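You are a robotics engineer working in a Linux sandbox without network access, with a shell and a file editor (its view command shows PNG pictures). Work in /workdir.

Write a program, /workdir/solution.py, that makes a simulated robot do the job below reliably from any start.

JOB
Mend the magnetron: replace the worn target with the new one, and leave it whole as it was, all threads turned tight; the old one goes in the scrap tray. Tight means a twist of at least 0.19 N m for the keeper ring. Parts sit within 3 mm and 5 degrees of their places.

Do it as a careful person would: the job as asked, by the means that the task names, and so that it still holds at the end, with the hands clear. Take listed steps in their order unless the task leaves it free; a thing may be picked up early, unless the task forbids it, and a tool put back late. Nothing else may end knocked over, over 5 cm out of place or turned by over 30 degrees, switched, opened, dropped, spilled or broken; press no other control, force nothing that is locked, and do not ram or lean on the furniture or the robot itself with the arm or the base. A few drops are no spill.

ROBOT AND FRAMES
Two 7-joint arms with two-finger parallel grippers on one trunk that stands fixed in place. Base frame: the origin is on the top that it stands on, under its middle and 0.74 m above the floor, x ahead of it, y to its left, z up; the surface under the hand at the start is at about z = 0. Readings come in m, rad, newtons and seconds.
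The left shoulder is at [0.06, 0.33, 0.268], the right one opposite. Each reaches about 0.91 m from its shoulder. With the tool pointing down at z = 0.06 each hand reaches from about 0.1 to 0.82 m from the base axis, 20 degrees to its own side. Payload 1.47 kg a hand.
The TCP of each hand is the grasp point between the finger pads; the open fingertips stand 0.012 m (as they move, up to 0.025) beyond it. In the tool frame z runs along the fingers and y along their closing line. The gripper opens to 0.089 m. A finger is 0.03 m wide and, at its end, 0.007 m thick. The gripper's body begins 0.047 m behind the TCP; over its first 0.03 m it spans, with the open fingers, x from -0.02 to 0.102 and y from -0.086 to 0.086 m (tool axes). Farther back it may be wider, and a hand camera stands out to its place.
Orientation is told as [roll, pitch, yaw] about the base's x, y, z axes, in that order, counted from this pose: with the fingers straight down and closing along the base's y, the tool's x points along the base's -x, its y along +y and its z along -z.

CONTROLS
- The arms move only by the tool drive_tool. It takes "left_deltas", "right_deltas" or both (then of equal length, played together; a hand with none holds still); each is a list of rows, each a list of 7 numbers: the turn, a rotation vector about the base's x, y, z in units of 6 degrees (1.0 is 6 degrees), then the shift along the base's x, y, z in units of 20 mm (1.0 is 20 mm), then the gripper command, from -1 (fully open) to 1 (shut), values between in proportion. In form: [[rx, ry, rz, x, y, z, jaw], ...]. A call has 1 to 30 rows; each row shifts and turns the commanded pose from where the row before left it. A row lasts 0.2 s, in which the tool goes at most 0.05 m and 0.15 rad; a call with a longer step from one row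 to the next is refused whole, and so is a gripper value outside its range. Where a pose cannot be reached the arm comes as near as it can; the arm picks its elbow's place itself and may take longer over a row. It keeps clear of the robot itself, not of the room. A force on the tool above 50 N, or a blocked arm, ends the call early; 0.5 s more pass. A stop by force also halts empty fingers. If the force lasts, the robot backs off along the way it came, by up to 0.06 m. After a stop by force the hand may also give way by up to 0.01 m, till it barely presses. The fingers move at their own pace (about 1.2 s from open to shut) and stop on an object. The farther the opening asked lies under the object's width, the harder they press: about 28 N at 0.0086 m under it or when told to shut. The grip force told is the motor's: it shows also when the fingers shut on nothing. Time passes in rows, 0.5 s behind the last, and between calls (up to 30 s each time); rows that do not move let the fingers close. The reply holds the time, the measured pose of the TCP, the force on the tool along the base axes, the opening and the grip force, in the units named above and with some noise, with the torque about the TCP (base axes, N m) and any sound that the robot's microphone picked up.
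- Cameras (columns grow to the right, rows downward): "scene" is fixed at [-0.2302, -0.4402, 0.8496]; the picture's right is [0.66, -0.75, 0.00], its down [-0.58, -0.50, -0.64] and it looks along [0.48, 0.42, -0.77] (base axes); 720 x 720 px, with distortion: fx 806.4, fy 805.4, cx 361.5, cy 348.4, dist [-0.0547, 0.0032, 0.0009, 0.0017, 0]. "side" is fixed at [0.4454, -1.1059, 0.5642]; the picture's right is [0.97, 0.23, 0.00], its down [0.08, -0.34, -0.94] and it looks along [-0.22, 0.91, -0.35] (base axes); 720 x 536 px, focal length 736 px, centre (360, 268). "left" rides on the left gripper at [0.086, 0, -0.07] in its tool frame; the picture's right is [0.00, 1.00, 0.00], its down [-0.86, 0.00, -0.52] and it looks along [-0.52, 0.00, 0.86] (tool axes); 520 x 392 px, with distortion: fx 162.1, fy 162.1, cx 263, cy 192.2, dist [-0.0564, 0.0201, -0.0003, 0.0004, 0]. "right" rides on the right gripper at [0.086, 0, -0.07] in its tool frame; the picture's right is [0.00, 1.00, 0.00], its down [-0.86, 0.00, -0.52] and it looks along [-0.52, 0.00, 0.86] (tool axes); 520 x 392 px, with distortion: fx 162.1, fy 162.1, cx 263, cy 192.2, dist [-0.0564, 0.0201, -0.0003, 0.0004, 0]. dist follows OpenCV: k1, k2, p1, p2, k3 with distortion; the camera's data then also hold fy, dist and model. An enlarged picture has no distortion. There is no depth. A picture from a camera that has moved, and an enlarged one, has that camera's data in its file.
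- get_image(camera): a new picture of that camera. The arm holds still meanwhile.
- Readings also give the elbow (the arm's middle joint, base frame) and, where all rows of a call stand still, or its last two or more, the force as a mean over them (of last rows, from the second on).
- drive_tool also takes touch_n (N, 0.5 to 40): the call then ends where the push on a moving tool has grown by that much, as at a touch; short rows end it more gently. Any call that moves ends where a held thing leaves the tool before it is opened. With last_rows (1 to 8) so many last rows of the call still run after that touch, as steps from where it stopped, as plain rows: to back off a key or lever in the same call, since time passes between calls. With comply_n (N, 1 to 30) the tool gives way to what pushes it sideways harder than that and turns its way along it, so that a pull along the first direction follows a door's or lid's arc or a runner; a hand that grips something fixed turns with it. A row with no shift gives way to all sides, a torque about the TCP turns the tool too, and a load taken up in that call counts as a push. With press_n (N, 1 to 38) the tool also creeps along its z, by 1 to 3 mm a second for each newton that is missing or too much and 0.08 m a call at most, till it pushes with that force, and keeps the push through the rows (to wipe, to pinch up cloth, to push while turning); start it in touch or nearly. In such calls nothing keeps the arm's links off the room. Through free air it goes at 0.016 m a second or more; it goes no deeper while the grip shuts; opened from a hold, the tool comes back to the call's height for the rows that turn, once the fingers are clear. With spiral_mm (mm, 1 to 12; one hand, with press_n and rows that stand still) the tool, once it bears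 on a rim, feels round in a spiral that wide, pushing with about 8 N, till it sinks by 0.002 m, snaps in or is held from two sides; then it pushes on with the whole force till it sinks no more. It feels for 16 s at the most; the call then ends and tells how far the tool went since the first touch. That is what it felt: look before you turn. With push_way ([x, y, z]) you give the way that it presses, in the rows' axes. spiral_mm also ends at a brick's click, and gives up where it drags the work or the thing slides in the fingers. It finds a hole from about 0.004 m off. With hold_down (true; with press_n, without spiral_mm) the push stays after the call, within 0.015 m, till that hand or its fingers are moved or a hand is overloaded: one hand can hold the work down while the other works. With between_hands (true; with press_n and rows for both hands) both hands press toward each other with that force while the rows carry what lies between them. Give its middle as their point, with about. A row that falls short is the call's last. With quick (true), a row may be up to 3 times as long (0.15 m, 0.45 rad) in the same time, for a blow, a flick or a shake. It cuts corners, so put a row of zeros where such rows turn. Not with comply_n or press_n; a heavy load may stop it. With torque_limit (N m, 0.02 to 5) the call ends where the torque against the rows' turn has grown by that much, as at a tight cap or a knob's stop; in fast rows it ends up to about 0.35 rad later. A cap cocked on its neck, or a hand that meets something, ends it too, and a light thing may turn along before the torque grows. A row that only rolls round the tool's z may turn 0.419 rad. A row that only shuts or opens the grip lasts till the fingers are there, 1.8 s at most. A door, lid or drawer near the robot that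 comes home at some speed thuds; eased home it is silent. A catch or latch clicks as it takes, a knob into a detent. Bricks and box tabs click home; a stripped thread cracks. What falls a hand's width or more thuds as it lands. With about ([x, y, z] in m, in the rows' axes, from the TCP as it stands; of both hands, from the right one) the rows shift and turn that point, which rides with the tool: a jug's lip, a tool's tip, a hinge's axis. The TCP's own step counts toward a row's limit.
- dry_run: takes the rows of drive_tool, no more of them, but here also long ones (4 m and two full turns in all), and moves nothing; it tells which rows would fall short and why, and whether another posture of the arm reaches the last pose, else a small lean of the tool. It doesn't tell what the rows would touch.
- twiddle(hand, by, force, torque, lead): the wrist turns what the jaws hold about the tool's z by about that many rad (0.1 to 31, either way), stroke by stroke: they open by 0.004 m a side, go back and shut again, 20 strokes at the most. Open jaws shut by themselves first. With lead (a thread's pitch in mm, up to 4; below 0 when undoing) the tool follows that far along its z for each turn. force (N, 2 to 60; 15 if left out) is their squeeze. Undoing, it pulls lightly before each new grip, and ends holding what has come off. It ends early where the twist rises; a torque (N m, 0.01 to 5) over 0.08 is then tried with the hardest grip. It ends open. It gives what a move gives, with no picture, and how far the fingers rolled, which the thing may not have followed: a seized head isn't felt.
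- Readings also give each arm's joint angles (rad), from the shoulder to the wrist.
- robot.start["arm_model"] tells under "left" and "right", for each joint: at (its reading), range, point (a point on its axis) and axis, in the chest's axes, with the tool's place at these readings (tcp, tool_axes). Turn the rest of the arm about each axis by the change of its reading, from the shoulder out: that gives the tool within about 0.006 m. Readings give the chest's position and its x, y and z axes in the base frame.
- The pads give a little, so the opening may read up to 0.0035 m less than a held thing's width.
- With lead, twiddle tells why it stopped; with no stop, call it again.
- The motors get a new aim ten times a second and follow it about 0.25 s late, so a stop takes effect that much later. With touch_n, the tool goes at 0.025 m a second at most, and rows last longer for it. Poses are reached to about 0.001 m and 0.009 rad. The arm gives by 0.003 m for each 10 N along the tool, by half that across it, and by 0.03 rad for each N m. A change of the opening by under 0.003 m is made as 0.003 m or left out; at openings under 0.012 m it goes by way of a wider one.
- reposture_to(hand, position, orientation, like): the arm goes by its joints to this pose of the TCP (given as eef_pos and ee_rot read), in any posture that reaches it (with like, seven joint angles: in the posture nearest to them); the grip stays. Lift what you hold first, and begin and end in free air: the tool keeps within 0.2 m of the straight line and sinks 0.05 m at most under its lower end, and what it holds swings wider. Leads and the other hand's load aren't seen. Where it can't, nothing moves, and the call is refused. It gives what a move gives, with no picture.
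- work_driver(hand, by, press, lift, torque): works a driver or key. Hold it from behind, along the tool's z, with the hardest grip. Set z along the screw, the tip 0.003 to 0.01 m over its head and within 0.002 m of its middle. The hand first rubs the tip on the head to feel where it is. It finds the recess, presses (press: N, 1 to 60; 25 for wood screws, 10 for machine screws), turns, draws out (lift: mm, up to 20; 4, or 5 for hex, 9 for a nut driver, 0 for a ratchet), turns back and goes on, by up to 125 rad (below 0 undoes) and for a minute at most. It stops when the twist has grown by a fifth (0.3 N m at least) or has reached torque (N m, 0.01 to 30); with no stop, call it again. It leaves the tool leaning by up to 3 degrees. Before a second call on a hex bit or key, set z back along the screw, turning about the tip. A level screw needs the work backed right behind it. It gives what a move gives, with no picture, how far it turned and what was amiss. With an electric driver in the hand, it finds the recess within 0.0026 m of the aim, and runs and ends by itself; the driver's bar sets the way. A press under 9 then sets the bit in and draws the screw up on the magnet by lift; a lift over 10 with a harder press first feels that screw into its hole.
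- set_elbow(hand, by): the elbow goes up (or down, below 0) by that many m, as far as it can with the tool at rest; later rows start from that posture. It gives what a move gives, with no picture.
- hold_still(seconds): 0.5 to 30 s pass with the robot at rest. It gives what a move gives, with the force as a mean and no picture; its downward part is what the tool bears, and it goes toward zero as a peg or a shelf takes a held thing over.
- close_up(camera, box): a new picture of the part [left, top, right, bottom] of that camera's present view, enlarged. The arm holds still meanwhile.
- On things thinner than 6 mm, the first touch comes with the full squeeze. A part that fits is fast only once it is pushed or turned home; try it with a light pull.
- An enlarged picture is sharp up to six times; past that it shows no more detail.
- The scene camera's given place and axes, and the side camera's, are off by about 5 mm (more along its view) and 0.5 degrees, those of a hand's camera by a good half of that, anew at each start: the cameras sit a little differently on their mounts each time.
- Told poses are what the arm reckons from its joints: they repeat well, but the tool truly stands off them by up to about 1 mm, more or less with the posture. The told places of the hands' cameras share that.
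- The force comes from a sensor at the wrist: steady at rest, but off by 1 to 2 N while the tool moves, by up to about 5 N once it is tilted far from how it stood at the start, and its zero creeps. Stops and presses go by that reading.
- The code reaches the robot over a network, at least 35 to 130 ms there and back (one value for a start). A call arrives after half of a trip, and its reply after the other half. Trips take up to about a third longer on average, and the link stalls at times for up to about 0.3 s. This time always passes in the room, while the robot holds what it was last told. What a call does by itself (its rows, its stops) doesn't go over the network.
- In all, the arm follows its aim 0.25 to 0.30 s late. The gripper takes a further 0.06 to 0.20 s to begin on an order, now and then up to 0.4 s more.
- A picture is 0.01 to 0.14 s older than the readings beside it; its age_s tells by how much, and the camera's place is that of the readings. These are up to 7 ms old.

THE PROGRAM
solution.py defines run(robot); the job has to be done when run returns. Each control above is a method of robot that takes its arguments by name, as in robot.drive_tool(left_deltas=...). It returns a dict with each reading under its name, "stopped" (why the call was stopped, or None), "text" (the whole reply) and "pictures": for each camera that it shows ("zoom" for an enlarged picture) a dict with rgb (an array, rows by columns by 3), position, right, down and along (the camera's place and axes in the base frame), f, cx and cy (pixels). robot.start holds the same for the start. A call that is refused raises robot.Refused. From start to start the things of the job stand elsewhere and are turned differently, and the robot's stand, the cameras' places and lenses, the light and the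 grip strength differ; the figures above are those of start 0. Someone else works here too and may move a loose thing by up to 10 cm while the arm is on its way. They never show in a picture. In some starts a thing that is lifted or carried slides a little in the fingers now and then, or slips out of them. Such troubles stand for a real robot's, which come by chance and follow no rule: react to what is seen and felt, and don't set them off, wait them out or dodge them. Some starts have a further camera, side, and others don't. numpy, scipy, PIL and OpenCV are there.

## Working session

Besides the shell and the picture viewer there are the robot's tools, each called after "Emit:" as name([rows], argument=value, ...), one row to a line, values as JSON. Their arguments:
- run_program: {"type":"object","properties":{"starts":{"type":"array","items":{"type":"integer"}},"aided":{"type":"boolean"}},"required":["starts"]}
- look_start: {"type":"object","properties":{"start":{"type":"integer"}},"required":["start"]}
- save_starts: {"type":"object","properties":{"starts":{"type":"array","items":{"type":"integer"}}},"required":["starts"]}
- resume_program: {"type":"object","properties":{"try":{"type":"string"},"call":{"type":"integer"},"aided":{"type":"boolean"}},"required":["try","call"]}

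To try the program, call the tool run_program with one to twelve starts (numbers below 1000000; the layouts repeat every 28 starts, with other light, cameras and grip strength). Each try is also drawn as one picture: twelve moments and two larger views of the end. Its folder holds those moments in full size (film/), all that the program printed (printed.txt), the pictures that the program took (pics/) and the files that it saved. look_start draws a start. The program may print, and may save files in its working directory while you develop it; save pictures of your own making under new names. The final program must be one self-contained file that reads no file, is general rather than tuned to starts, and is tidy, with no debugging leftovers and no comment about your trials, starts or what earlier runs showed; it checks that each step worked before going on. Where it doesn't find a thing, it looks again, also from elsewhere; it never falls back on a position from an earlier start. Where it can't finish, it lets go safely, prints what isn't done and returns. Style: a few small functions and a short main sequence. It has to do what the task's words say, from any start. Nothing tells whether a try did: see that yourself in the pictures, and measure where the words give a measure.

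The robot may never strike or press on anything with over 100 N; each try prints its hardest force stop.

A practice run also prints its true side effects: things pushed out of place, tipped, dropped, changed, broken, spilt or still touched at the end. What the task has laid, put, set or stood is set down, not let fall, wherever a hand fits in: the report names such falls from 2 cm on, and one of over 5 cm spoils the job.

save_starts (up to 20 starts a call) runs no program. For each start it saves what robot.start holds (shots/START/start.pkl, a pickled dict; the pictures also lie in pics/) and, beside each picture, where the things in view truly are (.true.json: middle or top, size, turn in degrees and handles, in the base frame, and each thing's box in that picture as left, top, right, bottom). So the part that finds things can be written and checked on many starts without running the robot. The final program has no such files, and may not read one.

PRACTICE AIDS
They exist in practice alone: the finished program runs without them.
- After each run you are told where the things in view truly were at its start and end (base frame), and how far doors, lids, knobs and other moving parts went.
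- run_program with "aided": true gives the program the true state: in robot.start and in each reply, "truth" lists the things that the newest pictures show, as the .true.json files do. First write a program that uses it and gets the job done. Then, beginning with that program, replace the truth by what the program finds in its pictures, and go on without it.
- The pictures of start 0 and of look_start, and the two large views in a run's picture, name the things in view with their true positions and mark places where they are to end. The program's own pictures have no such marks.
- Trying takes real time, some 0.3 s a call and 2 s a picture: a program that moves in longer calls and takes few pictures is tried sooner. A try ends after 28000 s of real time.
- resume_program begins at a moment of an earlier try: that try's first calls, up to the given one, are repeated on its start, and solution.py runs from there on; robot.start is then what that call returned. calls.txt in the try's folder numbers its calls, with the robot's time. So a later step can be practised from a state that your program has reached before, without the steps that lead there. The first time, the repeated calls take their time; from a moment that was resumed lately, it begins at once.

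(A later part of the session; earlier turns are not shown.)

```bash
cd /workdir && cat s2/c_sight.py s2/d_things.py s2/e_bench.py
```

```text
# --------------------------------------------------------------------- pictures

def sample(image, pixels):
    """The image's values at pixels (..., 2), interpolated."""
    flat = np.clip(pixels, -9, 9999).astype(np.float32).reshape(-1, 2)
    padded = np.resize(flat, (len(flat) // 1024 + 1, 1024, 2))
    values = cv2.remap(image, padded, None, cv2.INTER_LINEAR, borderMode=cv2.BORDER_REPLICATE)
    return values.reshape((-1,) + image.shape[2:])[:len(flat)].reshape(pixels.shape[:-1] + image.shape[2:])


class View:
    """A picture and the camera that took it; the mount error corrects the camera's told place."""

    def __init__(self, picture, mount_error=np.zeros(6)):
        self.rgb = np.asarray(picture["rgb"], dtype=np.float32)
        self.told = Frame(np.array(picture["position"], dtype=float),
                          np.array([picture["right"], picture["down"], picture["along"]], dtype=float).T)
        self.focal = np.array([picture["f"], picture.get("fy", picture["f"])])
        self.centre = np.array([picture["cx"], picture["cy"]])
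        self.dist = picture.get("dist")
        self.gradients = {}
        self.correct(mount_error)

    def correct(self, mount_error):
        self.camera = self.told @ Frame(mount_error[:3], rotation(mount_error[3:]))

    def project(self, points):
        local = self.camera.local(points)
        xy = local[..., :2] / np.maximum(local[..., 2:], 1e-3)
        if self.dist is not None:
            r2 = np.minimum(np.sum(xy ** 2, axis=-1, keepdims=True), 9.0)
            xy = xy * (1 + self.dist[0] * r2 + self.dist[1] * r2 ** 2)
        return xy * self.focal + self.centre

    def inside(self, pixels):
        height, width = self.rgb.shape[:2]
        return (abs(pixels[..., 0] - width / 2) < width / 2 - 4) & (abs(pixels[..., 1] - height / 2) < height / 2 - 4)

    def outline(self, points, tangents):
        """Pixels of edge points, and the edges' normals in the picture."""
        pixels = self.project(points)
        return pixels, unit(self.project(points + 1e-4 * tangents) - pixels)[..., ::-1] * (1, -1)

    def contrast(self, pixels, normals, blur):
        """How clearly the picture shows an edge with this normal at these pixels, from 0 to 1."""
        if blur not in self.gradients:
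            logs = cv2.GaussianBlur(np.log(self.rgb + 20), (0, 0), blur)
            gx, gy = (cv2.Sobel(logs, -1, *order, scale=blur / 8) for order in ((1, 0), (0, 1)))
            self.gradients[blur] = np.stack([np.sum(g, axis=-1) for g in (gx * gx, gx * gy, gy * gy)], axis=-1)
        xx, xy, yy = np.moveaxis(sample(self.gradients[blur], pixels), -1, 0)
        nx, ny = np.moveaxis(normals.astype(np.float32), -1, 0)
        across = np.maximum(nx * nx * xx + 2 * nx * ny * xy + ny * ny * yy, 0)
        strength = np.maximum(np.sqrt(across) - 2 * np.sqrt(np.maximum(xx + yy - across, 0)), 0)
        return self.inside(pixels) * strength / (strength + 0.025)

    def nearest_edges(self, pixels, normals, reach):
        """The best edge within reach along each normal: how far off it is, and its contrast."""
        offsets = steps(reach + 0.5, 0.5)
        line = self.contrast(pixels[:, None] + offsets[:, None] * normals[:, None], normals[:, None], 1.0)
        before, here, after = line[:, :-2], line[:, 1:-1], line[:, 2:]
        peaks = here * ((here > before) & (here >= after) & (here > 0.2))
        exact = offsets[1:-1] + 0.25 * (before - after) / np.minimum(before - 2 * here + after, -1e-6)
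        best = np.arange(len(line)), np.argmax(peaks * np.exp(-(offsets[1:-1] / (0.6 * reach)) ** 2), axis=1)
        return np.where(peaks[best] > 0, exact[best], 0), peaks[best]


def match_edges(layout, spread, reaches):
    """Adjust parameters, each free by about its spread, until the model's edges lie on the pictures'.

    layout(parameters) gives (view, points, tangents) for each picture.
    Returns the parameters and the share of the edges that were found.
    """
    def gaps(x):
        return np.concatenate([np.sum((view.project(points) - pixels) * normals, axis=-1)
                               for (view, points, _), (pixels, normals, _) in zip(layout(x * spread), targets)])

    def misses(x):
        scaled = weights * gaps(x) / (reach / 6)
        return np.append(reach / 6 * np.sign(scaled) * np.sqrt(np.log1p(scaled ** 2)), 0.3 * x)

    x = np.zeros(len(spread))
    for reach in reaches:
        targets = []
        for view, points, tangents in layout(x * spread):
            pixels, normals = view.outline(points, tangents)
            offsets, weights = view.nearest_edges(pixels, normals, reach)
            targets.append((pixels + offsets[:, None] * normals, normals, weights))
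        weights = np.concatenate([target[2] for target in targets])
        x = least_squares(misses, x, max_nfev=6).x
    return x * spread, np.mean((abs(gaps(x)) < 1) & (weights > 0))


def scan(shape, frame, shifts, views, step):
    """How well the two best pictures show the shape at each of the shifts, which lie a step apart."""
    middle = frame.nudged(shifts.mean(axis=0))
    scores = []
    for view in views:
        points, tangents = (a[::len(a) // 100 + 1] for a in shape.edges(middle, view.camera.position))
        pixels, normals = view.outline(frame.place(points) + shifts[:, None], tangents @ frame.axes.T)
        blur = 0.5 * step * view.focal[0] / np.linalg.norm(middle.position - view.camera.position)
        scores.append(view.contrast(pixels, normals, max(1.0, round(2 * blur) / 2)).mean(axis=1))
    return np.sort(scores, axis=0)[-2:].mean(axis=0)


def refine(shape, frame, views, spread, reaches=(6, 4, 3, 2.5)):
    """The shape's exact frame, given a near one, and the share of its edges that were found."""
    seen = [(view, *shape.edges(frame, view.camera.position)) for view in views]

    def layout(step):
        moved = frame.nudged(step[:3], frame.axes @ step[3:])
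        return [(view, moved.place(points), tangents @ moved.axes.T) for view, points, tangents in seen]

    step, support = match_edges(layout, np.array(spread), reaches)
    return frame.nudged(step[:3], frame.axes @ step[3:]), support


def best_few(points, scores, count, distance):
    """Indices of the highest scores whose points lie at least the distance apart."""
    chosen, scores = [], np.array(scores, dtype=float)
    while len(chosen) < count and np.isfinite(scores).any():
        chosen.append(np.argmax(scores))
        scores[np.linalg.norm(points - points[chosen[-1]], axis=1) < distance] = -np.inf
    return chosen


def measure(thing, guess, views):
    """The thing's frame near the guess, and the share of its edges that were found.

    A tilt away from the guess is only believed if it is distinct.
    """
    shifts = lattice(steps(0.005, 0.001), steps(0.005, 0.001), steps(0.006, 0.001) - 0.003)
    scores = scan(thing.shape, guess, shifts, views, 0.001) - 4 * np.linalg.norm(shifts, axis=1)
    turn = 0.0 if thing.round else 0.03
    frame, support = max((refine(thing.shape, guess.nudged(shifts[k]), views, [0.002] * 3 + [0, 0, turn], (4, 3, 2.5))
                          for k in best_few(shifts, scores, 3, 0.0018)), key=lambda fit: fit[1])
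    tilted, more = refine(thing.shape, frame, views, [0.002] * 3 + [0.06, 0.06, turn], (10, 8, 6, 4, 3, 2.5))
    distinct = (more - support - 0.02) * tilted.seen_from(frame).tilt > 0.001
    return (tilted, more) if distinct else (frame, support)


# ----------------------------------------------------------------------- things

def attitudes(tilts=(), turns=(0.0,)):
    """Ways in which a thing may lie: upright at each turn, and tilted toward all sides."""
    return ([rotation(UP * turn) for turn in turns]
            + [rotation(tilt * heading(side)) for tilt in tilts for side in around(max(int(24 * np.sin(tilt)), 1))])


@dataclass(eq=False)
class Thing:
    name: str
    shape: Shape
    attitudes: list
    round: bool = True
    floors: tuple = (0.0,)      # heights on which it may stand
    seat: Frame = None          # its place on the magnetron
    frame: Frame = None         # where it was last seen
    lost: bool = True

    def put_at(self, frame):
        self.frame, self.lost = frame, False

    def is_seat(self, frame):
        return self.seat is not None and np.linalg.norm(frame.position - self.seat.position) < 0.006

    @cached_property
    def middle(self):
        return (self.shape.points.min(axis=0) + self.shape.points.max(axis=0)) / 2

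    @cached_property
    def radius(self):
        return np.linalg.norm(self.shape.points - self.middle, axis=1).max()

    @property
    def centre(self):
        return self.frame.place(self.middle)


@dataclass(eq=False)
class Part(Thing):
    width: float = 0.0          # between the fingers
    reach: float = 0.006        # how far the fingertips go past half its height
    push_opening: float = 0.0   # of the fingers, when their tips press it home
    either_way_up: bool = False
    screwed: bool = False
    grip_side: float = None     # the direction in which it was last gripped, in its own axes


def make_parts():
    """Shutter, chimney, ground shield, keeper ring, worn and new target, with seats in the magnetron's axes."""
    one_sided = attitudes((0.4, 0.8, np.pi / 2, np.pi - 0.8, np.pi - 0.4, np.pi))
    two_sided = attitudes((0.4, 0.8, np.pi / 2))
    return [Part("shutter", SHUTTER, attitudes(turns=around(36)), round=False, width=0.022, reach=-0.003,
                 seat=Frame(np.array([0, -0.0654, 0.101]), rotation(UP * np.pi / 2))),
            Part("chimney", CHIMNEY, two_sided, seat=Frame(0.075 * UP), width=0.052, either_way_up=True),
            Part("ground shield", SHIELD, one_sided, seat=Frame(0.032 * UP), width=0.059, reach=0.002,
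                 push_opening=0.034),
            Part("keeper ring", RING, one_sided, seat=Frame(0.0547 * UP), width=0.051, screwed=True),
            Part("worn target", WORN_TARGET, one_sided, seat=Frame(0.06 * UP), width=0.038, either_way_up=True),
            Part("new target", NEW_TARGET, two_sided, seat=Frame(0.06 * UP), width=0.038, either_way_up=True,
                 floors=(0.0, STAND_HEIGHT))]


# -------------------------------------------------------------------- the bench

CELL = 0.005
CORNER = np.array([-0.05, -0.80])
GRID = lattice(CORNER[0] + CELL * np.arange(150), CORNER[1] + CELL * np.arange(320)).reshape(150, 320, 3)


def signed_distance(blocked):
    return CELL * (ndimage.distance_transform_edt(~blocked) - ndimage.distance_transform_edt(blocked))


def bare_top(view):
    """Where a whole picture shows the blue top; the white gripper body tells the colour cast."""
    logs = np.log(cv2.GaussianBlur(view.rgb, (0, 0), 0.8) + 8)
    tints = logs[..., ::2] - logs[..., 1:2]
    red, blue = np.moveaxis(tints - np.median(tints[-40:, 180:340], axis=(0, 1)), -1, 0)
    bluish = blue - red > 0.2
    if not bluish.any():
        return bluish
    depth, hue, light = (a - np.median(a[bluish]) for a in (np.log(np.maximum(blue - red, 1e-3)),
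                                                           np.arctan2(blue, -red), logs[..., 1]))
    patches, _ = ndimage.label(ndimage.binary_opening((depth > -1.2) & (abs(hue) < 0.4) & (light > -0.7), iterations=2))
    return (patches > 0) & (np.bincount(patches.ravel())[patches] > 2000)


def free_cells(views):
    """The cells of the grid that some picture shows bare."""
    free = np.zeros(GRID.shape[:2], bool)
    for view in views:
        pixels, eye = view.project(GRID), view.camera.position
        free |= ((apart(GRID, eye) < 1.6 * eye[2]) & view.inside(pixels)
                 & (sample(bare_top(view).astype(np.float32), pixels) > 0.9))
    return ndimage.binary_closing(ndimage.binary_opening(free))


class Relief:
    """How high things stand over each millimetre of the bench, with a tight and with a roomy margin."""

    def __init__(self, things, clutter):
        heights = cv2.resize(clutter.astype(np.float32), None, fx=5, fy=5)
        for thing in things:
            points = thing.frame.place(thing.shape.skin)
            np.maximum.at(heights, self.cells(points), points[:, 2] + 0.0005)
        self.tight, self.roomy = (cv2.dilate(heights, cv2.getStructuringElement(cv2.MORPH_ELLIPSE, (size, size)))
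                                  for size in (3, 19))
        self.covered = self.tight[self.cells(GRID)] > 0

    def cells(self, points):
        index = np.clip(np.round(1000 * (points[..., :2] - CORNER)) + 2, 0, 5 * np.array(GRID.shape[:2]) - 1)
        return index[..., 0].astype(int), index[..., 1].astype(int)

    def gap(self, points, roomy=False):
        """How far a body of points (..., n, 3) can sink before it touches."""
        return np.min(points[..., 2] - (self.roomy if roomy else self.tight)[self.cells(points)], axis=-1)


def lack(need, have):
    return np.maximum(need - have, 0)


class Bench:
    """What is known of the top and of the things on it."""

    def __init__(self):
        self.parts = make_parts()
        self.magnetron = Thing("magnetron", WHOLE_MAGNETRON, attitudes(turns=around(36)), round=False)
        self.tray = Thing("scrap tray", TRAY, attitudes(turns=around(36)[:9]), round=False)
        self.stand = Thing("new target on its stand", STAND + NEW_TARGET.moved(z=1000 * STAND_HEIGHT), attitudes())
        self.free = np.zeros(GRID.shape[:2], bool)
        self.clutter = np.zeros(GRID.shape[:2])

    def others(self, without):
        return [thing for thing in (self.magnetron, self.tray, self.stand, *self.parts)
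                if thing is not without and not thing.lost]

    def rivals(self, thing):
        """The known things that a search might take for this one."""
        return [other for other in self.others(thing) if type(other) is type(thing) and not other.is_seat(other.frame)]

    def relief(self, without=None, clutter=True):
        return Relief(self.others(without), clutter * self.clutter)

    def map_clutter(self):
        """What is neither bare nor known counts as an obstacle, the taller the wider; off the top may be a wall."""
        known = signed_distance(self.relief(clutter=False).covered) < 0.012
        unknown = ndimage.binary_opening(~self.free & ~known, iterations=3)
        hull = cv2.convexHull(np.int32(np.argwhere(self.free)[:, ::-1]))
        top = ndimage.binary_erosion(cv2.fillConvexPoly(np.zeros(self.free.shape, np.uint8), hull, 1))
        self.clutter = np.where(top | (GRID[..., 0] < 0.1),
                                unknown * np.minimum(0.06 - 2.5 * signed_distance(~self.free), 0.27), 0.6)

    def in_tray(self, part):
        inside = self.tray.frame.local(part.centre)
        return not part.lost and np.max(abs(inside[:2])) < 0.045 and inside[2] < 0.025

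    def parking(self, part, shoulder):
        """Bare places near the magnetron with room for the hand all round, the best first."""
        room = signed_distance(~self.free | self.relief(part).covered)
        span = apart(GRID, shoulder)
        costs = (apart(GRID, self.magnetron.frame.position) + 10 * (lack(0.29, span) + lack(span, 0.62))
                 + 20 * lack(part.radius + 0.02, room) + 3 * lack(part.radius + 0.045, room)
                 + 3 * lack(0.13, signed_distance(self.clutter > 0)))
        spots = GRID.reshape(-1, 3)
        level = rotation(UP * part.frame.turn)
        return [Frame(spots[k] - at_height(level @ part.middle, 0), level)
                for k in best_few(spots, -costs.ravel(), 3, 0.04)]


def resting_frames(thing, views, spots, step, relief):
    """Frames in which the thing might rest with its middle over one of the spots, and how well each is seen."""
    frames, scores = [], []
    for axes in thing.attitudes:
        frame = Frame(-axes @ thing.middle, axes)
        body = frame.place(thing.shape.points[::len(thing.shape.points) // 100 + 1])
        level = spots - UP * body[:, 2].min()
        rise = -relief.gap(body + level[:, None])
        shifts = np.vstack([level[rise < 0.03] + UP * floor for floor in thing.floors]
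                           + [(level + UP * rise[:, None])[rise > 0.002]])
        score = scan(thing.shape, frame, shifts, views, step) * (1 - 0.1 * np.sin(frame.tilt))
        for k in best_few(shifts, score, 3, 0.02):
            frames.append(frame.nudged(shifts[k]))
            scores.append(score[k])
    return frames, np.array(scores)
```

```bash
cd /workdir && cat s2/f_hand.py s2/g_find.py
```

```text
# --------------------------------------------------------------------- the hand

POINTING_DOWN = np.diag([-1.0, 1.0, -1.0])
FULL_OPENING = 0.089
PLAY = 0.011            # by how much open fingers are wider than a part


def tip_length(opening):
    """How far the fingertips stand beyond the TCP; the fingers swing on 55 mm links."""
    return np.sqrt(0.055 ** 2 - (opening / 2 - 0.009) ** 2) - 0.030


@cache
def fingers(width):
    """Points on the fingers, from open to shut on this width, in tool axes."""
    ys = width / 2 + np.linspace(0.002, 0.008 + PLAY / 2, 5)
    return lattice(steps(0.015, 0.003), [*ys, *-ys], tip_length(width) - np.array([0, 0.012, 0.024]))


@cache
def hand_body(width):
    """Points on the finger links, the gripper's body, its camera and the wrist, in tool axes."""
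    links = [lattice(steps(0.02, 0.008), np.array([-1, 1]) * ((width + PLAY) / 2 + out), [tip_length(width) - back])
             for out, back in ((0.012, 0.03), (0.02, 0.036), (0.031, 0.045), (0.042, 0.053))]
    wrist = [0.05 * heading(around(16)) - UP * back for back in (0.075, 0.12, 0.18, 0.25)]
    return np.vstack([*links, *wrist, lattice([-0.02, 0, 0.02], steps(0.06, 0.01), [-0.047]),
                      lattice(np.linspace(0.03, 0.108, 9), steps(0.024, 0.008), [-0.047])])


@dataclass
class Pose:
    """A tool pose. The yaw is not wrapped; the lean is a rotation vector in tool axes."""
    position: np.ndarray
    yaw: float
    lean: np.ndarray = field(default_factory=lambda: np.zeros(3))

    @cached_property
    def frame(self):
        return Frame(self.position, rotation(UP * self.yaw) @ POINTING_DOWN @ rotation(self.lean))

    @staticmethod
    def of(frame, yaw_near):
        yaw = yaw_near + wrap(Frame(frame.position, frame.axes @ POINTING_DOWN).turn - yaw_near)
        lean = Rotation.from_matrix(frame.seen_from(Pose(frame.position, yaw).frame).axes).as_rotvec()
        return Pose(frame.position, yaw, lean)

    def shifted(self, shift, turn=0.0):
        return Pose(self.position + shift, self.yaw + turn, self.lean)

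    def at(self, z):
        return Pose(at_height(self.position, z), self.yaw, self.lean)

    def angle_to(self, other):
        return abs(other.yaw - self.yaw) + np.linalg.norm(other.lean - self.lean)

    def line_to(self, goal, step, turn_step):
        """Evenly spaced poses from here (left out) to the goal."""
        count = max(np.linalg.norm(goal.position - self.position) / step, self.angle_to(goal) / turn_step, 1)
        return [Pose(self.position + share * (goal.position - self.position), self.yaw + share * (goal.yaw - self.yaw),
                     self.lean + share * (goal.lean - self.lean))
                for share in np.linspace(0, 1, int(np.ceil(count - 1e-6)) + 1)[1:]]


class Hand:
    """One arm with its gripper and camera."""

    def __init__(self, robot, name):
        self.robot, self.name, self.reply = robot, name, robot.start
        self.side = 1 if name == "left" else -1
        self.shoulder, self.other_shoulder = (at_height(robot.start["arm_model"][arm]["point"][0], 0.0)
                                              for arm in ("left", "right")[::self.side])
        self.aim, self.opening, self.sounds = self.pose, FULL_OPENING, ""
        self.load = self.hold = None        # the part that it carries, and its frame in tool axes
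        self.lens = View(robot.start["pictures"][name])
        self.mount, self.mount_error = self.lens.told.seen_from(self.pose.frame), np.zeros(6)

    def reading(self, key):
        return np.array(self.reply[f"{self.name}_{key}"], dtype=float)

    @property
    def position(self):
        return self.reading("eef_pos")

    @property
    def pose(self):
        axes = Rotation.from_euler("xyz", self.reading("ee_rot")).as_matrix() @ POINTING_DOWN
        roll = self.side * self.reading("joint angles")[6]
        return Pose.of(Frame(self.position, axes), self.easy_yaw(self.position) + roll)

    def easy_yaw(self, position):
        """The yaw at which the wrist is in the middle of its range."""
        return bearing(position - self.shoulder) + np.pi

    def stance(self, frame):
        return Pose.of(frame, self.easy_yaw(frame.position))

    def strain(self, pose):
        """A cost that grows toward the ends of the wrist's range and of the arm's reach, and near the robot."""
        roll = abs(pose.yaw - self.easy_yaw(pose.position))
        span = apart(pose.frame.place(-0.247 * UP), self.shoulder)
        room = apart(pose.frame.place(hand_body(0.06)), self.other_shoulder).min()
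        return (0.02 * roll + lack(roll, 2.4)
                + 20 * (lack(span, 0.69) + lack(0.2, span) + lack(0.11, room) + lack(0.05, pose.position[0])))

    def outline(self):
        """Points on the hand with its load, or on the empty hand at any opening, in tool axes."""
        widths = [self.load.width] if self.load else np.linspace(0, FULL_OPENING - PLAY, 4)
        load = [self.hold.place(self.load.shape.skin[::23])] if self.load else []
        return np.vstack([*map(fingers, widths), *map(hand_body, widths), *load])

    def rows(self, poses):
        jaw = float(np.clip(1 - 2 * self.opening / FULL_OPENING, -1, 1))
        rows = []
        for a, b in zip([self.aim] + poses, poses):
            turn = Rotation.from_matrix(b.frame.axes @ a.frame.axes.T).as_rotvec() / np.radians(6)
            shift = (np.round(b.position, 4) - np.round(a.position, 4)) / 0.02
            rows.append([*map(float, turn), *map(float, shift), jaw])
        return {f"{self.name}_deltas": rows}

    def drive(self, poses, **options):
        """Run through the poses. Returns False if the move ended on the way."""
        for first in range(0, len(poses), 30):
            chunk = poses[first:first + 30]
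            self.reply = self.robot.drive_tool(**self.rows(chunk), **options)
            self.sounds += self.reply["text"]
            if self.reply["stopped"] or "out of reach" in self.reply["text"] or "press_n" in options:
                self.aim = self.pose
                if self.load and "left the tool" in str(self.reply["stopped"]):
                    raise Mishap("it slipped out of the fingers")
                return False
            self.aim = chunk[-1]
        return True

    def move(self, goal, speed=0.1, turn_speed=0.7, **options):
        return self.drive(self.aim.line_to(goal, speed / 5, turn_speed / 5), **options)

    def feel_down(self, z, speed, force):
        """Go down to z, or until the tool touches something. Returns how far above z it stopped."""
        before = self.aim
        if not self.move(before.at(z), speed, touch_n=force):
            self.aim = before.at(self.position[2])
        return self.position[2] - z

    def settle(self, position):
        """Nudge the aim until the tool is measured over the position; the joints move in small steps."""
        for _ in range(4):
            miss = at_height(position - self.position, 0)
            if np.linalg.norm(miss) < 0.0004:
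                break
            self.drive([self.aim.shifted(miss * (1.0 if np.linalg.norm(miss) > 0.001 else 0.6))] * 2)

    def route(self, goal, relief):
        """The way to the goal, or to as near above it as is safe: round the shoulders, and just over all things."""
        way = [self.aim] + self.aim.line_to(goal, 0.007, 0.047)
        for shoulder in (self.shoulder, self.other_shoulder):
            outward = np.array([at_height(pose.position, 0) - shoulder for pose in way])
            spans = np.linalg.norm(outward, axis=1)
            detours = lack(np.minimum(0.24, np.linspace(spans[0], spans[-1], len(way))), spans)
            way = [pose.shifted(unit(out) * detour) for pose, out, detour in zip(way, outward, detours)]
        outline, clearance = self.outline(), 0.013 if self.load else 0.02
        needs = [pose.position[2] + clearance - relief.gap(pose.frame.place(outline), roomy=True) for pose in way]
        needs = np.maximum(ndimage.maximum_filter1d(needs, 5), min(self.aim.position[2], goal.position[2]))
        needs[[0, -1]] = np.maximum(needs[[0, -1]], [self.aim.position[2], goal.position[2]])
        index = np.arange(len(way))
        heights = np.max(needs - 0.007 * abs(index - index[:, None]), axis=1)
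        corners = [pose.at(z) for pose, z in zip(way, heights)]
        return corners[:-1:3] + [corners[-1], goal.at(needs[-1])]

    def reaches(self, poses):
        try:
            return "every row is in reach" in self.robot.dry_run(**self.rows(poses))["text"]
        except self.robot.Refused:
            return False

    def go_to_best(self, options, relief):
        """Travel to the cheapest option in reach and return it; each is (cost, pose, poses to follow, ...)."""
        costs = np.array([cost + max(map(self.strain, [pose, *later])) for cost, pose, later, *_ in options])
        for _ in range(min(len(options), 50)):
            best = np.argmin(costs)
            _, goal, later, *_ = options[best]
            way = self.route(goal, relief)
            low = max(pose.position[2] for pose in way) < 0.45
            if low and self.reaches(way[:-2:len(way) // 12 + 1] + way[-2:] + later):
                self.follow(way)
                return options[best]
            costs += [0.3 * (goal.angle_to(pose) < 0.3 and apart(goal.position, pose.position) < 0.03)
                      for _, pose, *_ in options]
            costs[best] = np.inf
        raise Mishap("the hand cannot get there")

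    def follow(self, way):
        """Go through the corners of a route, then put the elbow back over the line from shoulder to hand."""
        poses = [pose for a, b in zip([self.aim] + way, way) for pose in a.line_to(b, 0.031, 0.145)]
        if not self.drive(poses) and np.linalg.norm(self.position - way[-1].position) > 0.004:
            raise Mishap("the arm was held up")
        if abs(self.reading("joint angles")[4]) > 0.2 and np.linalg.norm(self.aim.lean) < 0.2:
            self.reply = self.robot.set_elbow(hand=self.name, by=0.3)

    def rise(self, relief):
        self.follow(self.route(self.aim.shifted(0.03 * UP), relief))

    def grip(self, opening):
        self.opening, self.load = opening, None
        self.drive([self.aim] * 2)

    def grips(self, part):
        return abs(self.reading("width") - part.width + 0.0005) < 0.003

    def rest(self):
        self.reply = self.robot.hold_still(seconds=0.5)

    def look(self):
        return View(self.robot.get_image(camera=self.name)["pictures"][self.name], self.mount_error)

    def look_closely(self, point, radius):
        """An enlarged picture of what lies within the radius of the point."""
        self.lens.camera = self.pose.frame @ self.mount
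        pixels = self.lens.project(point + radius * unit(lattice(*[(-1, 0, 1)] * 3)))
        size = np.array(self.lens.rgb.shape[1::-1])
        box = size * np.clip(np.max(np.ptp(pixels, axis=0) / size), 1 / 6, 1)
        corner = np.clip((pixels.min(axis=0) + pixels.max(axis=0) - box) / 2, 0, size - box)
        reply = self.robot.close_up(camera=self.name, box=[int(v) for v in (*corner, *(corner + box))])
        return View(reply["pictures"]["zoom"], self.mount_error)


# ---------------------------------------------------------------------- finding

LOOKOUT_HEIGHT = 0.31
SEEN = 0.5              # the share of a thing's edges that must show


def stand_aside(hand, bench):
    """Swing an arm out to its own side."""
    goal = at_height(hand.shoulder + 0.52 * heading(hand.side * np.pi / 2), 0.34)
    roll = np.clip(hand.aim.yaw - hand.easy_yaw(hand.position), -2.4, 2.4)
    hand.follow(hand.route(Pose(goal, hand.easy_yaw(goal) + roll), bench.relief()))


def hover(hand, bench, point, yaw):
    """Bring the empty hand to about this point and yaw."""
    relief, outline, options = bench.relief(), hand.outline(), []
    for turn, shift in product(steps(1.5, 0.3), [np.zeros(3), *(0.04 * heading(around(6))), *(0.09 * heading(around(6)))]):
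        pose = hand.stance(Pose(point + shift, yaw + turn).frame)
        climb = lack(0.02, relief.gap(pose.frame.place(outline), roomy=True))
        options.append((abs(turn) + 8 * np.linalg.norm(shift) + 6 * climb, pose, []))
    hand.go_to_best(options, relief)


def look_around(hand, bench, point, radius, stations):
    """Close pictures of a point from stations, each a turn of the wrist and a height above the point."""
    hand.opening = FULL_OPENING
    easy, views = hand.easy_yaw(point), []
    for turn, height in stations[::-1 if hand.aim.yaw > easy else 1]:
        hover(hand, bench, point + height * UP, easy + turn)
        views.append(hand.look_closely(point, radius))
    return views


def overview(hand, bench, turn=0.0):
    """Whole pictures of the bench from two places, looking both ways."""
    hand.opening = FULL_OPENING
    views = []
    for y, yaw in ((0.17, 0), (0.17, np.pi), (-0.15, np.pi), (-0.15, 0)):
        hover(hand, bench, np.array([0.28, y + 0.1 * turn, LOOKOUT_HEIGHT]), yaw + turn)
        views.append(hand.look())
    return views


def see(hand, thing, guess):
    """The thing's frame from one close look, or None if it is not about where it was expected."""
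    frame, support = measure(thing, guess, [hand.look_closely(guess.place(thing.middle), thing.radius + 0.015)])
    return frame if support > SEEN else None


def examine(hand, bench, thing, guess):
    """Look at a place from two sides. Returns the frame in which the thing rests there, or None."""
    point, relief = guess.place(thing.middle), bench.relief(thing, clutter=False)
    views = look_around(hand, bench, point, thing.radius + 0.025, [(-0.9, 0.11), (0.9, 0.11)])
    spots = at_height(point, 0) + lattice(steps(0.015, 0.0025), steps(0.015, 0.0025))
    frames, scores = resting_frames(thing, views, spots, 0.0025, relief)
    fits = [measure(thing, frame, views) for frame in [guess] + [frames[k] for k in np.argsort(-scores)[:6]]]
    for frame, support in sorted(fits, key=lambda fit: -fit[1]):
        body = frame.place(thing.shape.skin)
        heights = [relief.gap(body), *(body[:, 2].min() - floor for floor in thing.floors)]
        if support > SEEN and (thing.is_seat(frame) or np.min(np.abs(heights)) < 0.004):
            return frame
    return None


def calibrate(hand, bench, magnetron, guess):
    """Measure the magnetron's frame and the error of the camera's mount together. Returns the frame, or None."""
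    views = look_around(hand, bench, guess.position + 0.01 * UP, 0.125, [(-1.2, 0.17), (0.0, 0.21), (1.2, 0.17)])
    shifts = lattice(steps(0.01, 0.002), steps(0.01, 0.002))
    guess = guess.nudged(shifts[np.argmax(scan(magnetron.shape, guess, shifts, views, 0.004))])
    seen = [(view, *magnetron.shape.edges(guess, view.camera.position)) for view in views]

    def layout(x):
        frame = guess.nudged(x[6:9], x[9] * UP)
        for view in views:
            view.correct(x[:6])
        return [(view, frame.place(points), tangents @ frame.axes.T) for view, points, tangents in seen]

    spread = np.array([0.003] * 3 + [0.005] * 3 + [0.005, 0.005, 0.0, 0.05])
    x, support = match_edges(layout, spread, (16, 12, 9, 6, 4, 3, 2.5, 2.5))
    if support < 0.6:
        return None
    hand.mount_error = x[:6]
    return guess.nudged(x[6:9], x[9] * UP)


def lookouts(hand, bench, thing, views):
    """Ever wider sets of pictures in which a thing may show, each with the cells to be searched."""
    if thing.frame is not None:
        point = at_height(thing.centre, 0.01)
        yield look_around(hand, bench, point, 0.14, [(-1.2, 0.2), (0.0, 0.2), (1.2, 0.2)]), apart(GRID, point) < 0.14
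    for turn in (0.0, 0.7, -0.7):
        views = views or overview(hand, bench, turn)
        inset = -signed_distance(~free_cells(views))
        yield views, (inset > thing.radius / 2 - 0.03) & (inset < 0.1)
        views = None


def guesses(hand, bench, thing, views):
    """Frames in which a lost thing may lie, the likeliest first."""
    if thing.seat is not None and apart(thing.frame.position, thing.seat.position) < 0.03:
        yield thing.seat
    mapped = isinstance(thing, Part)
    for pictures, cells in lookouts(hand, bench, thing, views):
        cells &= (apart(GRID, hand.shoulder) < 0.78) & (GRID[..., 0] > 0.02)
        cells &= signed_distance(bench.clutter > (0 if mapped else 0.5)) > 0.025
        for other in bench.rivals(thing):
            cells &= apart(GRID, other.centre) > 0.7 * other.radius
        relief = bench.relief(thing, clutter=False)
        alone = signed_distance(relief.covered) > thing.radius / 2
        for region in filter(np.any, (cells & alone, cells & ~alone)):
            frames, scores = resting_frames(thing, pictures, GRID[region], CELL, relief)
            for k in best_few(np.array([frame.place(thing.middle) for frame in frames]), scores, 3, 0.02):
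                yield frames[k]


def find(hand, bench, thing, views=None, check=None):
    """Search for a thing until a close look confirms it; with views, as a part of the survey."""
    thing.lost = True
    for guess in guesses(hand, bench, thing, views):
        if views:
            thing.put_at(guess)
            bench.map_clutter()
            thing.lost = True
        try:
            frame = (check or examine)(hand, bench, thing, guess)
        except Mishap:
            continue
        if frame is not None:
            return thing.put_at(frame)
    raise Failure(f"the {thing.name} was not found")


def locate(hand, bench, thing):
    """Look at a thing that is in view, and search for it if it is not where it was."""
    frame = see(hand, thing, thing.frame)
    thing.put_at(frame) if frame else find(hand, bench, thing)


def survey(hand, bench):
    """Find the magnetron, the tray and the new target, and map the rest of the bench."""
    views = overview(hand, bench)
    bench.free = free_cells(views)
    bench.map_clutter()
    find(hand, bench, bench.magnetron, views, calibrate)
    bench.magnetron.shape = BARE_MAGNETRON
    for part in bench.parts:
        part.seat = bench.magnetron.frame @ part.seat
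    *fitted, new = bench.parts
    for part in fitted:
        part.put_at(part.seat)
    for view in views:
        view.correct(hand.mount_error)
    bench.free = free_cells(views)
    find(hand, bench, bench.tray, views)
    find(hand, bench, bench.stand, views)
    bench.stand.shape = STAND
    new.put_at(bench.stand.frame.nudged(STAND_HEIGHT * UP))
    bench.map_clutter()
```

```bash
cd /workdir && cat s2/h_handle.py s2/i_steps.py
```

```text
# --------------------------------------------------------------------- handling

LEANS = (0, 0.08, -0.08, 0.16, -0.16, 0.3, -0.3, 0.45, -0.45, 0.75, 1.1)    # a positive one lifts the camera
CARRY_HEIGHT = 0.033


def righting_lean(part, hold):
    """The lean of the tool at which a part held like this is upright."""
    x, y, z = hold.axes[:, 2] * (-1 if part.either_way_up and hold.axes[2, 2] > 0 else 1)
    return np.array([-y, np.arctan2(x, -z), 0])


def crowding(pose, width, relief):
    """A cost for how near the hand comes to other things; infinite if more than the fingers would touch."""
    body = pose.frame.place(hand_body(width))
    if relief.gap(body) < 0.003:
        return np.inf
    return (min(0.5, 30 * lack(0.01, relief.gap(body, roomy=True)))
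            + min(0.1, 10 * lack(0, relief.gap(pose.frame.place(fingers(width)), roomy=True))))


def grasp_option(hand, part, relief, side, lean, shift):
    """The cost and pose of a grasp across the part's side direction, as deep as the surroundings allow."""
    closing, axis = part.frame.axes @ heading(side), part.frame.axes[:, 2]
    if abs(closing[2]) > 0.25:
        return np.inf, None
    down = unit(closing * closing[2] - UP)
    axes = np.column_stack([np.cross(closing, down), closing, down]) @ rotation([0, lean, 0])
    along, half, tip = abs(axis @ axes[:, 2]), part.middle[2], tip_length(part.width)
    waist, reach = part.frame.place(half * UP), part.reach + 0.008 * (1 - along)
    frame = Frame(waist + axes @ [shift, 0, reach - tip], axes)
    frame = frame.nudged(UP * lack(-0.0005, relief.gap(frame.place(fingers(part.width)))))
    x, _, z = frame.local(waist)
    overlap = tip - z + half * along
    if abs(x) > 0.013 or overlap < 0.002:
        return np.inf, None
    pose, righting = hand.stance(frame), righting_lean(part, part.frame.seen_from(frame))[1]
    cost = (2 * lack(1, overlap / (reach + half * along)) + abs(lean) + 2 * abs(closing[2]) + 30 * abs(x)
            + 0.5 * abs(righting) + 4 * abs(righting - np.clip(righting, min(LEANS), max(LEANS)))
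            + 0.1 * abs(wrap(side - (side if part.grip_side is None else part.grip_side))))
    return cost + crowding(pose, part.width, relief), pose


def approach(hand, bench, part):
    """Hover over the part, looking for it if need be. Returns the pose in which to grasp it."""
    for _ in range(4):
        if part.lost:
            find(hand, bench, part)
        relief, options = bench.relief(part), []
        for grasp in product(around(36 if part.round else 2), LEANS, (0, 0.006, -0.006, 0.011, -0.011)):
            cost, pose = grasp_option(hand, part, relief, *grasp)
            if np.isfinite(cost):
                options.append((cost, pose.shifted(0.03 * UP), [pose], grasp))
        hand.opening = part.width + PLAY
        *_, grasp = hand.go_to_best(options, bench.relief())
        before, frame = part.frame, see(hand, part, part.frame)
        if frame is None:
            part.lost = True
            continue
        part.put_at(frame)
        cost, pose = grasp_option(hand, part, relief, *grasp)
        if np.isfinite(cost) and frame.seen_from(before).tilt < 0.1 and hand.aim.angle_to(pose) < 0.3:
            part.grip_side = grasp[0]
            return pose
    raise Mishap("it does not show clearly")


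def close_on(hand, bench, part, pose):
    """Go down round the part and shut the fingers on it."""
    hand.move(pose.at(hand.aim.position[2]))
    hand.settle(pose.position)
    if hand.feel_down(pose.position[2], 0.02, 4) < 0.003:
        hand.grip(0)
        if hand.grips(part):
            return
        hand.grip(part.width + PLAY)
    hand.rise(bench.relief())
    part.grip_side = (part.grip_side or 0) + 1.0
    raise Mishap("the fingers did not get round it")


def check_hold(hand):
    """See how the part now sits in the fingers."""
    frame = see(hand, hand.load, hand.pose.frame @ hand.hold)
    if not hand.grips(hand.load):
        raise Mishap("it slipped out of the fingers")
    if frame is not None:
        hand.hold = frame.seen_from(hand.pose.frame)


def pick(hand, bench, part):
    """Take the part and lift it straight out of where it sits."""
    close_on(hand, bench, part, approach(hand, bench, part))
    hand.load, hand.hold, hand.sounds = part, part.frame.seen_from(hand.pose.frame), ""
    outline = hand.pose.frame.place(hand.outline())
    rise = max(0.013 - bench.relief(part).gap(outline, roomy=True), CARRY_HEIGHT - outline[:, 2].min())
    hand.move(hand.aim.shifted(rise * UP), 0.02)
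    check_hold(hand)


def placing_pose(hand, place, yaw, relief):
    """The pose in which the held part, as upright as the hand can lean, or else the fingertips come to rest."""
    part = hand.load
    lean = np.clip(righting_lean(part, hand.hold), [-0.3, min(LEANS), 0], [0.3, max(LEANS), 0])
    tool = Pose(np.zeros(3), yaw, lean).frame
    held = tool @ hand.hold
    foot = at_height(held.place(part.middle), held.place(part.shape.points)[:, 2].min())
    tool = tool.nudged(at_height(place.place(part.middle), place.position[2]) - foot)
    return hand.stance(tool.nudged(UP * lack(0, relief.gap(tool.place(fingers(part.width))))))


def matching_yaw(hand, place):
    """The yaw of the tool at which the held part is turned like the place."""
    return hand.pose.yaw + wrap(place.turn - (hand.pose.frame @ hand.hold).turn)


def put(hand, bench, places, keyed=False):
    """Carry the held part to one of the places, lower it there by feel and let go."""
    part, relief, options = hand.load, bench.relief(hand.load), []
    for (rank, place), turn in product(enumerate(places), [0.0] if keyed else wrap(around(36))):
        pose = placing_pose(hand, place, matching_yaw(hand, place) + turn, relief)
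        cost = 0.3 * rank + 0.1 * abs(turn) + crowding(pose, part.width, relief)
        if np.isfinite(cost):
            options.append((cost, pose.shifted(lack(CARRY_HEIGHT, place.position[2]) * UP), [pose], place))
    *_, place = hand.go_to_best(options, relief)
    check_hold(hand)
    pose = placing_pose(hand, place, matching_yaw(hand, place) if keyed else hand.aim.yaw, relief)
    hand.move(pose.at(hand.aim.position[2]), 0.03)
    hand.settle(pose.position)
    above = hand.aim
    hand.feel_down(pose.position[2] - 0.003, 0.01, 4)
    if hand.position[2] > pose.position[2] + 0.005 and place is part.seat:
        hand.drive([hand.aim] * 2, press_n=8, spiral_mm=3, push_way=[0, 0, -1])
    if hand.position[2] > pose.position[2] + 0.005:
        hand.move(above, 0.02)
        bench.free &= apart(GRID, place.place(part.middle)) > part.radius
        raise Mishap("it does not go down")
    release(hand, bench, place)


def release(hand, bench, place):
    """Open the fingers, so that the part settles on the place, and draw them up."""
    part, held = hand.load, hand.pose.frame @ hand.hold
    part.put_at(held.nudged(UP * (place.position[2] + 0.001 - held.place(part.shape.points)[:, 2].min())))
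    hand.grip(part.width + PLAY)
    hand.rise(bench.relief())


def park(hand, bench):
    part = hand.load
    part.frame = hand.pose.frame @ hand.hold
    put(hand, bench, bench.parking(part, hand.shoulder))


def empty_hand(hand, bench):
    """Set down what is still in the fingers, or note that it is gone."""
    part = hand.load
    if part:
        hand.rest()
        hand.rest()
        if hand.grips(part):
            return park(hand, bench)
        part.frame, part.lost = hand.pose.frame @ hand.hold, True
        hand.grip(part.width + PLAY)
        hand.rise(bench.relief())


# ------------------------------------------------------------------- the thread

PITCH = 0.001
TIGHT = 0.30            # N m


def loosening_stroke(hand, sweep):
    """Turn the ring out by one stroke. Returns True if it then follows a light pull."""
    hand.move(hand.aim.shifted(0, sweep), turn_speed=1.0)
    hand.rest()
    down, force = hand.aim, hand.reading("ft_force")[2]
    hand.move(down.shifted(0.003 * UP), 0.01)
    hand.rest()
    free = hand.reading("ft_force")[2] > min(force, 0) - 2.5 and hand.reading("ft_force")[2] > -3.5
    hand.move(down, 0.01)
    return free


def tightening_stroke(hand, sweep):
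    """Turn the ring in by one stroke. Returns True once it has taken the full twist."""
    hand.move(hand.aim.shifted(-0.001 * UP))
    hand.rest()
    zero = hand.reading("torque")[2]
    if hand.move(hand.aim.shifted(0, sweep), turn_speed=0.8, torque_limit=0.2):
        return False
    twists = []
    while len(twists) < 12 and max(twists, default=0) < TIGHT:
        hand.move(hand.aim.shifted(0, -0.04))
        hand.rest()
        twists.append(hand.reading("torque")[2] - zero)
    return max(twists) > 0.8 * TIGHT


def turn_ring(hand, bench, ring, way, stroke):
    """Turn the ring (way 1 undoes it) stroke by stroke, in the widest sweep for which the hand has room."""
    grasp = Pose(ring.frame.place((ring.middle[2] - ring.reach + tip_length(ring.width)) * UP), 0.0)
    relief, options = bench.relief(ring), []
    for half, yaw in product((0.96, 0.7, 0.45), hand.easy_yaw(grasp.position) + steps(2, 0.2)):
        poses = [grasp.shifted(0, yaw + way * turn) for turn in np.linspace(-half, half, 9)]
        cost = max(crowding(pose, ring.width, relief) for pose in poses) - 2 * half
        if np.isfinite(cost):
            options.append((cost, poses[0].shifted(0.03 * UP), poses, 2 * way * half))
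    hand.opening = ring.width + PLAY
    _, _, (first, *_), sweep = hand.go_to_best(options, bench.relief())
    close_on(hand, bench, ring, first)
    start = hand.aim
    for _ in range(int(6 * TAU / abs(sweep))):
        finished = stroke(hand, sweep)
        hand.grip(ring.width + PLAY)
        lead = PITCH * sweep / TAU * UP
        start, ring.frame = start.shifted(lead), ring.frame.nudged(lead)
        if finished:
            return hand.rise(bench.relief())
        hand.move(hand.aim.at(start.position[2]))
        hand.move(start, turn_speed=2.0)
        hand.grip(0)
        if not hand.grips(ring):
            break
    hand.grip(ring.width + PLAY)
    hand.rise(bench.relief())
    raise Mishap("its thread does not run")


def loosen(hand, bench, ring):
    if ring.screwed:
        if ring.lost:
            find(hand, bench, ring)
        if ring.is_seat(ring.frame):
            turn_ring(hand, bench, ring, 1, loosening_stroke)
        ring.screwed = False


# ---------------------------------------------------------------------- the job

def confirm_seated(hand, bench, part, loosely=False):
    """Look from two sides whether the part sits in its seat; one that is not yet fast may stand high and lean."""
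    height, tilt = (0.005, 0.09) if loosely else (0.0013, 0.03)
    views = look_around(hand, bench, part.seat.place(part.middle), part.radius + 0.015, [(-0.7, 0.07), (0.7, 0.07)])
    frame, support = measure(part, part.seat.nudged(height * UP), views)
    part.frame, part.lost = frame if support > SEEN else part.seat, support <= SEEN
    off = part.frame.seen_from(part.seat)
    if (part.lost or np.linalg.norm(off.position[:2]) > 0.002 or off.position[2] > height or off.tilt > tilt
            or not part.round and abs(off.turn) > 0.06):
        raise Mishap("it does not sit in its place")


def take_off(hand, bench, part):
    loosen(hand, bench, part)
    pick(hand, bench, part)
    park(hand, bench)
    locate(hand, bench, part)
    if apart(part.centre, bench.magnetron.frame.position) < 0.1:
        raise Mishap("it is still on the magnetron")


def locate_tray(hand, bench):
    frame = examine(hand, bench, bench.tray, bench.tray.frame)
    if frame is None:
        return find(hand, bench, bench.tray)
    bench.tray.put_at(frame)


def scrap(hand, bench, part):
    locate_tray(hand, bench)
    try:
        pick(hand, bench, part)
    except Mishap:
        if hand.load is None and bench.in_tray(part):
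            return
        raise
    shifts = [np.zeros(3), *(0.018 * heading(around(4)))]
    put(hand, bench, [Frame(bench.tray.frame.place(shift + TRAY_FLOOR * UP)) for shift in shifts])
    locate(hand, bench, part)
    locate_tray(hand, bench)
    if not bench.in_tray(part):
        raise Mishap("it is not in the tray")


def fit(hand, bench, part, loosely=False):
    pick(hand, bench, part)
    if np.linalg.norm(righting_lean(part, hand.hold)) > 0.35:
        raise Mishap("it has to be set upright first")
    put(hand, bench, [part.seat], keyed=not part.round)
    confirm_seated(hand, bench, part, loosely)


def screw_on(hand, bench, ring):
    loosen(hand, bench, ring)
    fit(hand, bench, ring, loosely=True)
    ring.screwed = True
    turn_ring(hand, bench, ring, -1, tightening_stroke)
    confirm_seated(hand, bench, ring)


def press_on(hand, bench, part):
    """Fit the part, then push on its top with the fingertips until it snaps home."""
    fit(hand, bench, part, loosely=True)
    top = part.seat.position[2] + 2 * part.middle[2] + tip_length(part.push_opening)
    hand.follow(hand.route(Pose(at_height(part.seat.position, top), hand.aim.yaw), bench.relief()))
    hand.grip(part.push_opening)
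    above = hand.aim
    hand.feel_down(top, 0.015, 4)
    home = "snap" in hand.sounds
    while not home and hand.position[2] > top - 0.004 and hand.aim.position[2] > top - 0.025:
        hand.move(hand.aim.shifted(-0.002 * UP), 0.005)
        home = "snap" in hand.sounds or hand.reading("ft_force")[2] > 36
    hand.move(above, 0.03)
    confirm_seated(hand, bench, part)
    if not home:
        raise Mishap("it did not snap home")


def persist(hand, bench, step, part):
    """Do a step, beginning anew with an empty hand after each mishap."""
    for _ in range(8):
        try:
            empty_hand(hand, bench)
            return step(hand, bench, part)
        except Mishap as mishap:
            print(f"{part.name}: {mishap}")
    raise Failure(f"the {part.name} went wrong too often")


def withdraw(hand, bench):
    """Set down what the hand still holds, and lift it clear."""
    try:
        empty_hand(hand, bench)
    except Mishap:
        if hand.load:
            width, hand.load = hand.load.width, None
            hand.feel_down(0.0, 0.015, 4)
            hand.grip(width + PLAY)
    hand.move(hand.aim.at(max(hand.aim.position[2], 0.26)))


def run(robot):
    hand, bench = Hand(robot, "left"), Bench()
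    shutter, chimney, shield, ring, worn, new = bench.parts
    todo = [(take_off, shutter), (take_off, chimney), (take_off, shield), (take_off, ring), (scrap, worn),
            (fit, new), (screw_on, ring), (press_on, shield), (fit, chimney), (press_on, shutter)]
    try:
        stand_aside(Hand(robot, "right"), bench)
        survey(hand, bench)
        while todo:
            persist(hand, bench, *todo[0])
            todo.pop(0)
        print("The magnetron is mended.")
    except (Failure, Mishap, robot.Refused) as failure:
        print(f"Stopped: {failure}. Not done:",
              "; ".join(f"{step.__name__.replace('_', ' ')} the {part.name}" for step, part in todo))
    withdraw(hand, bench)
```

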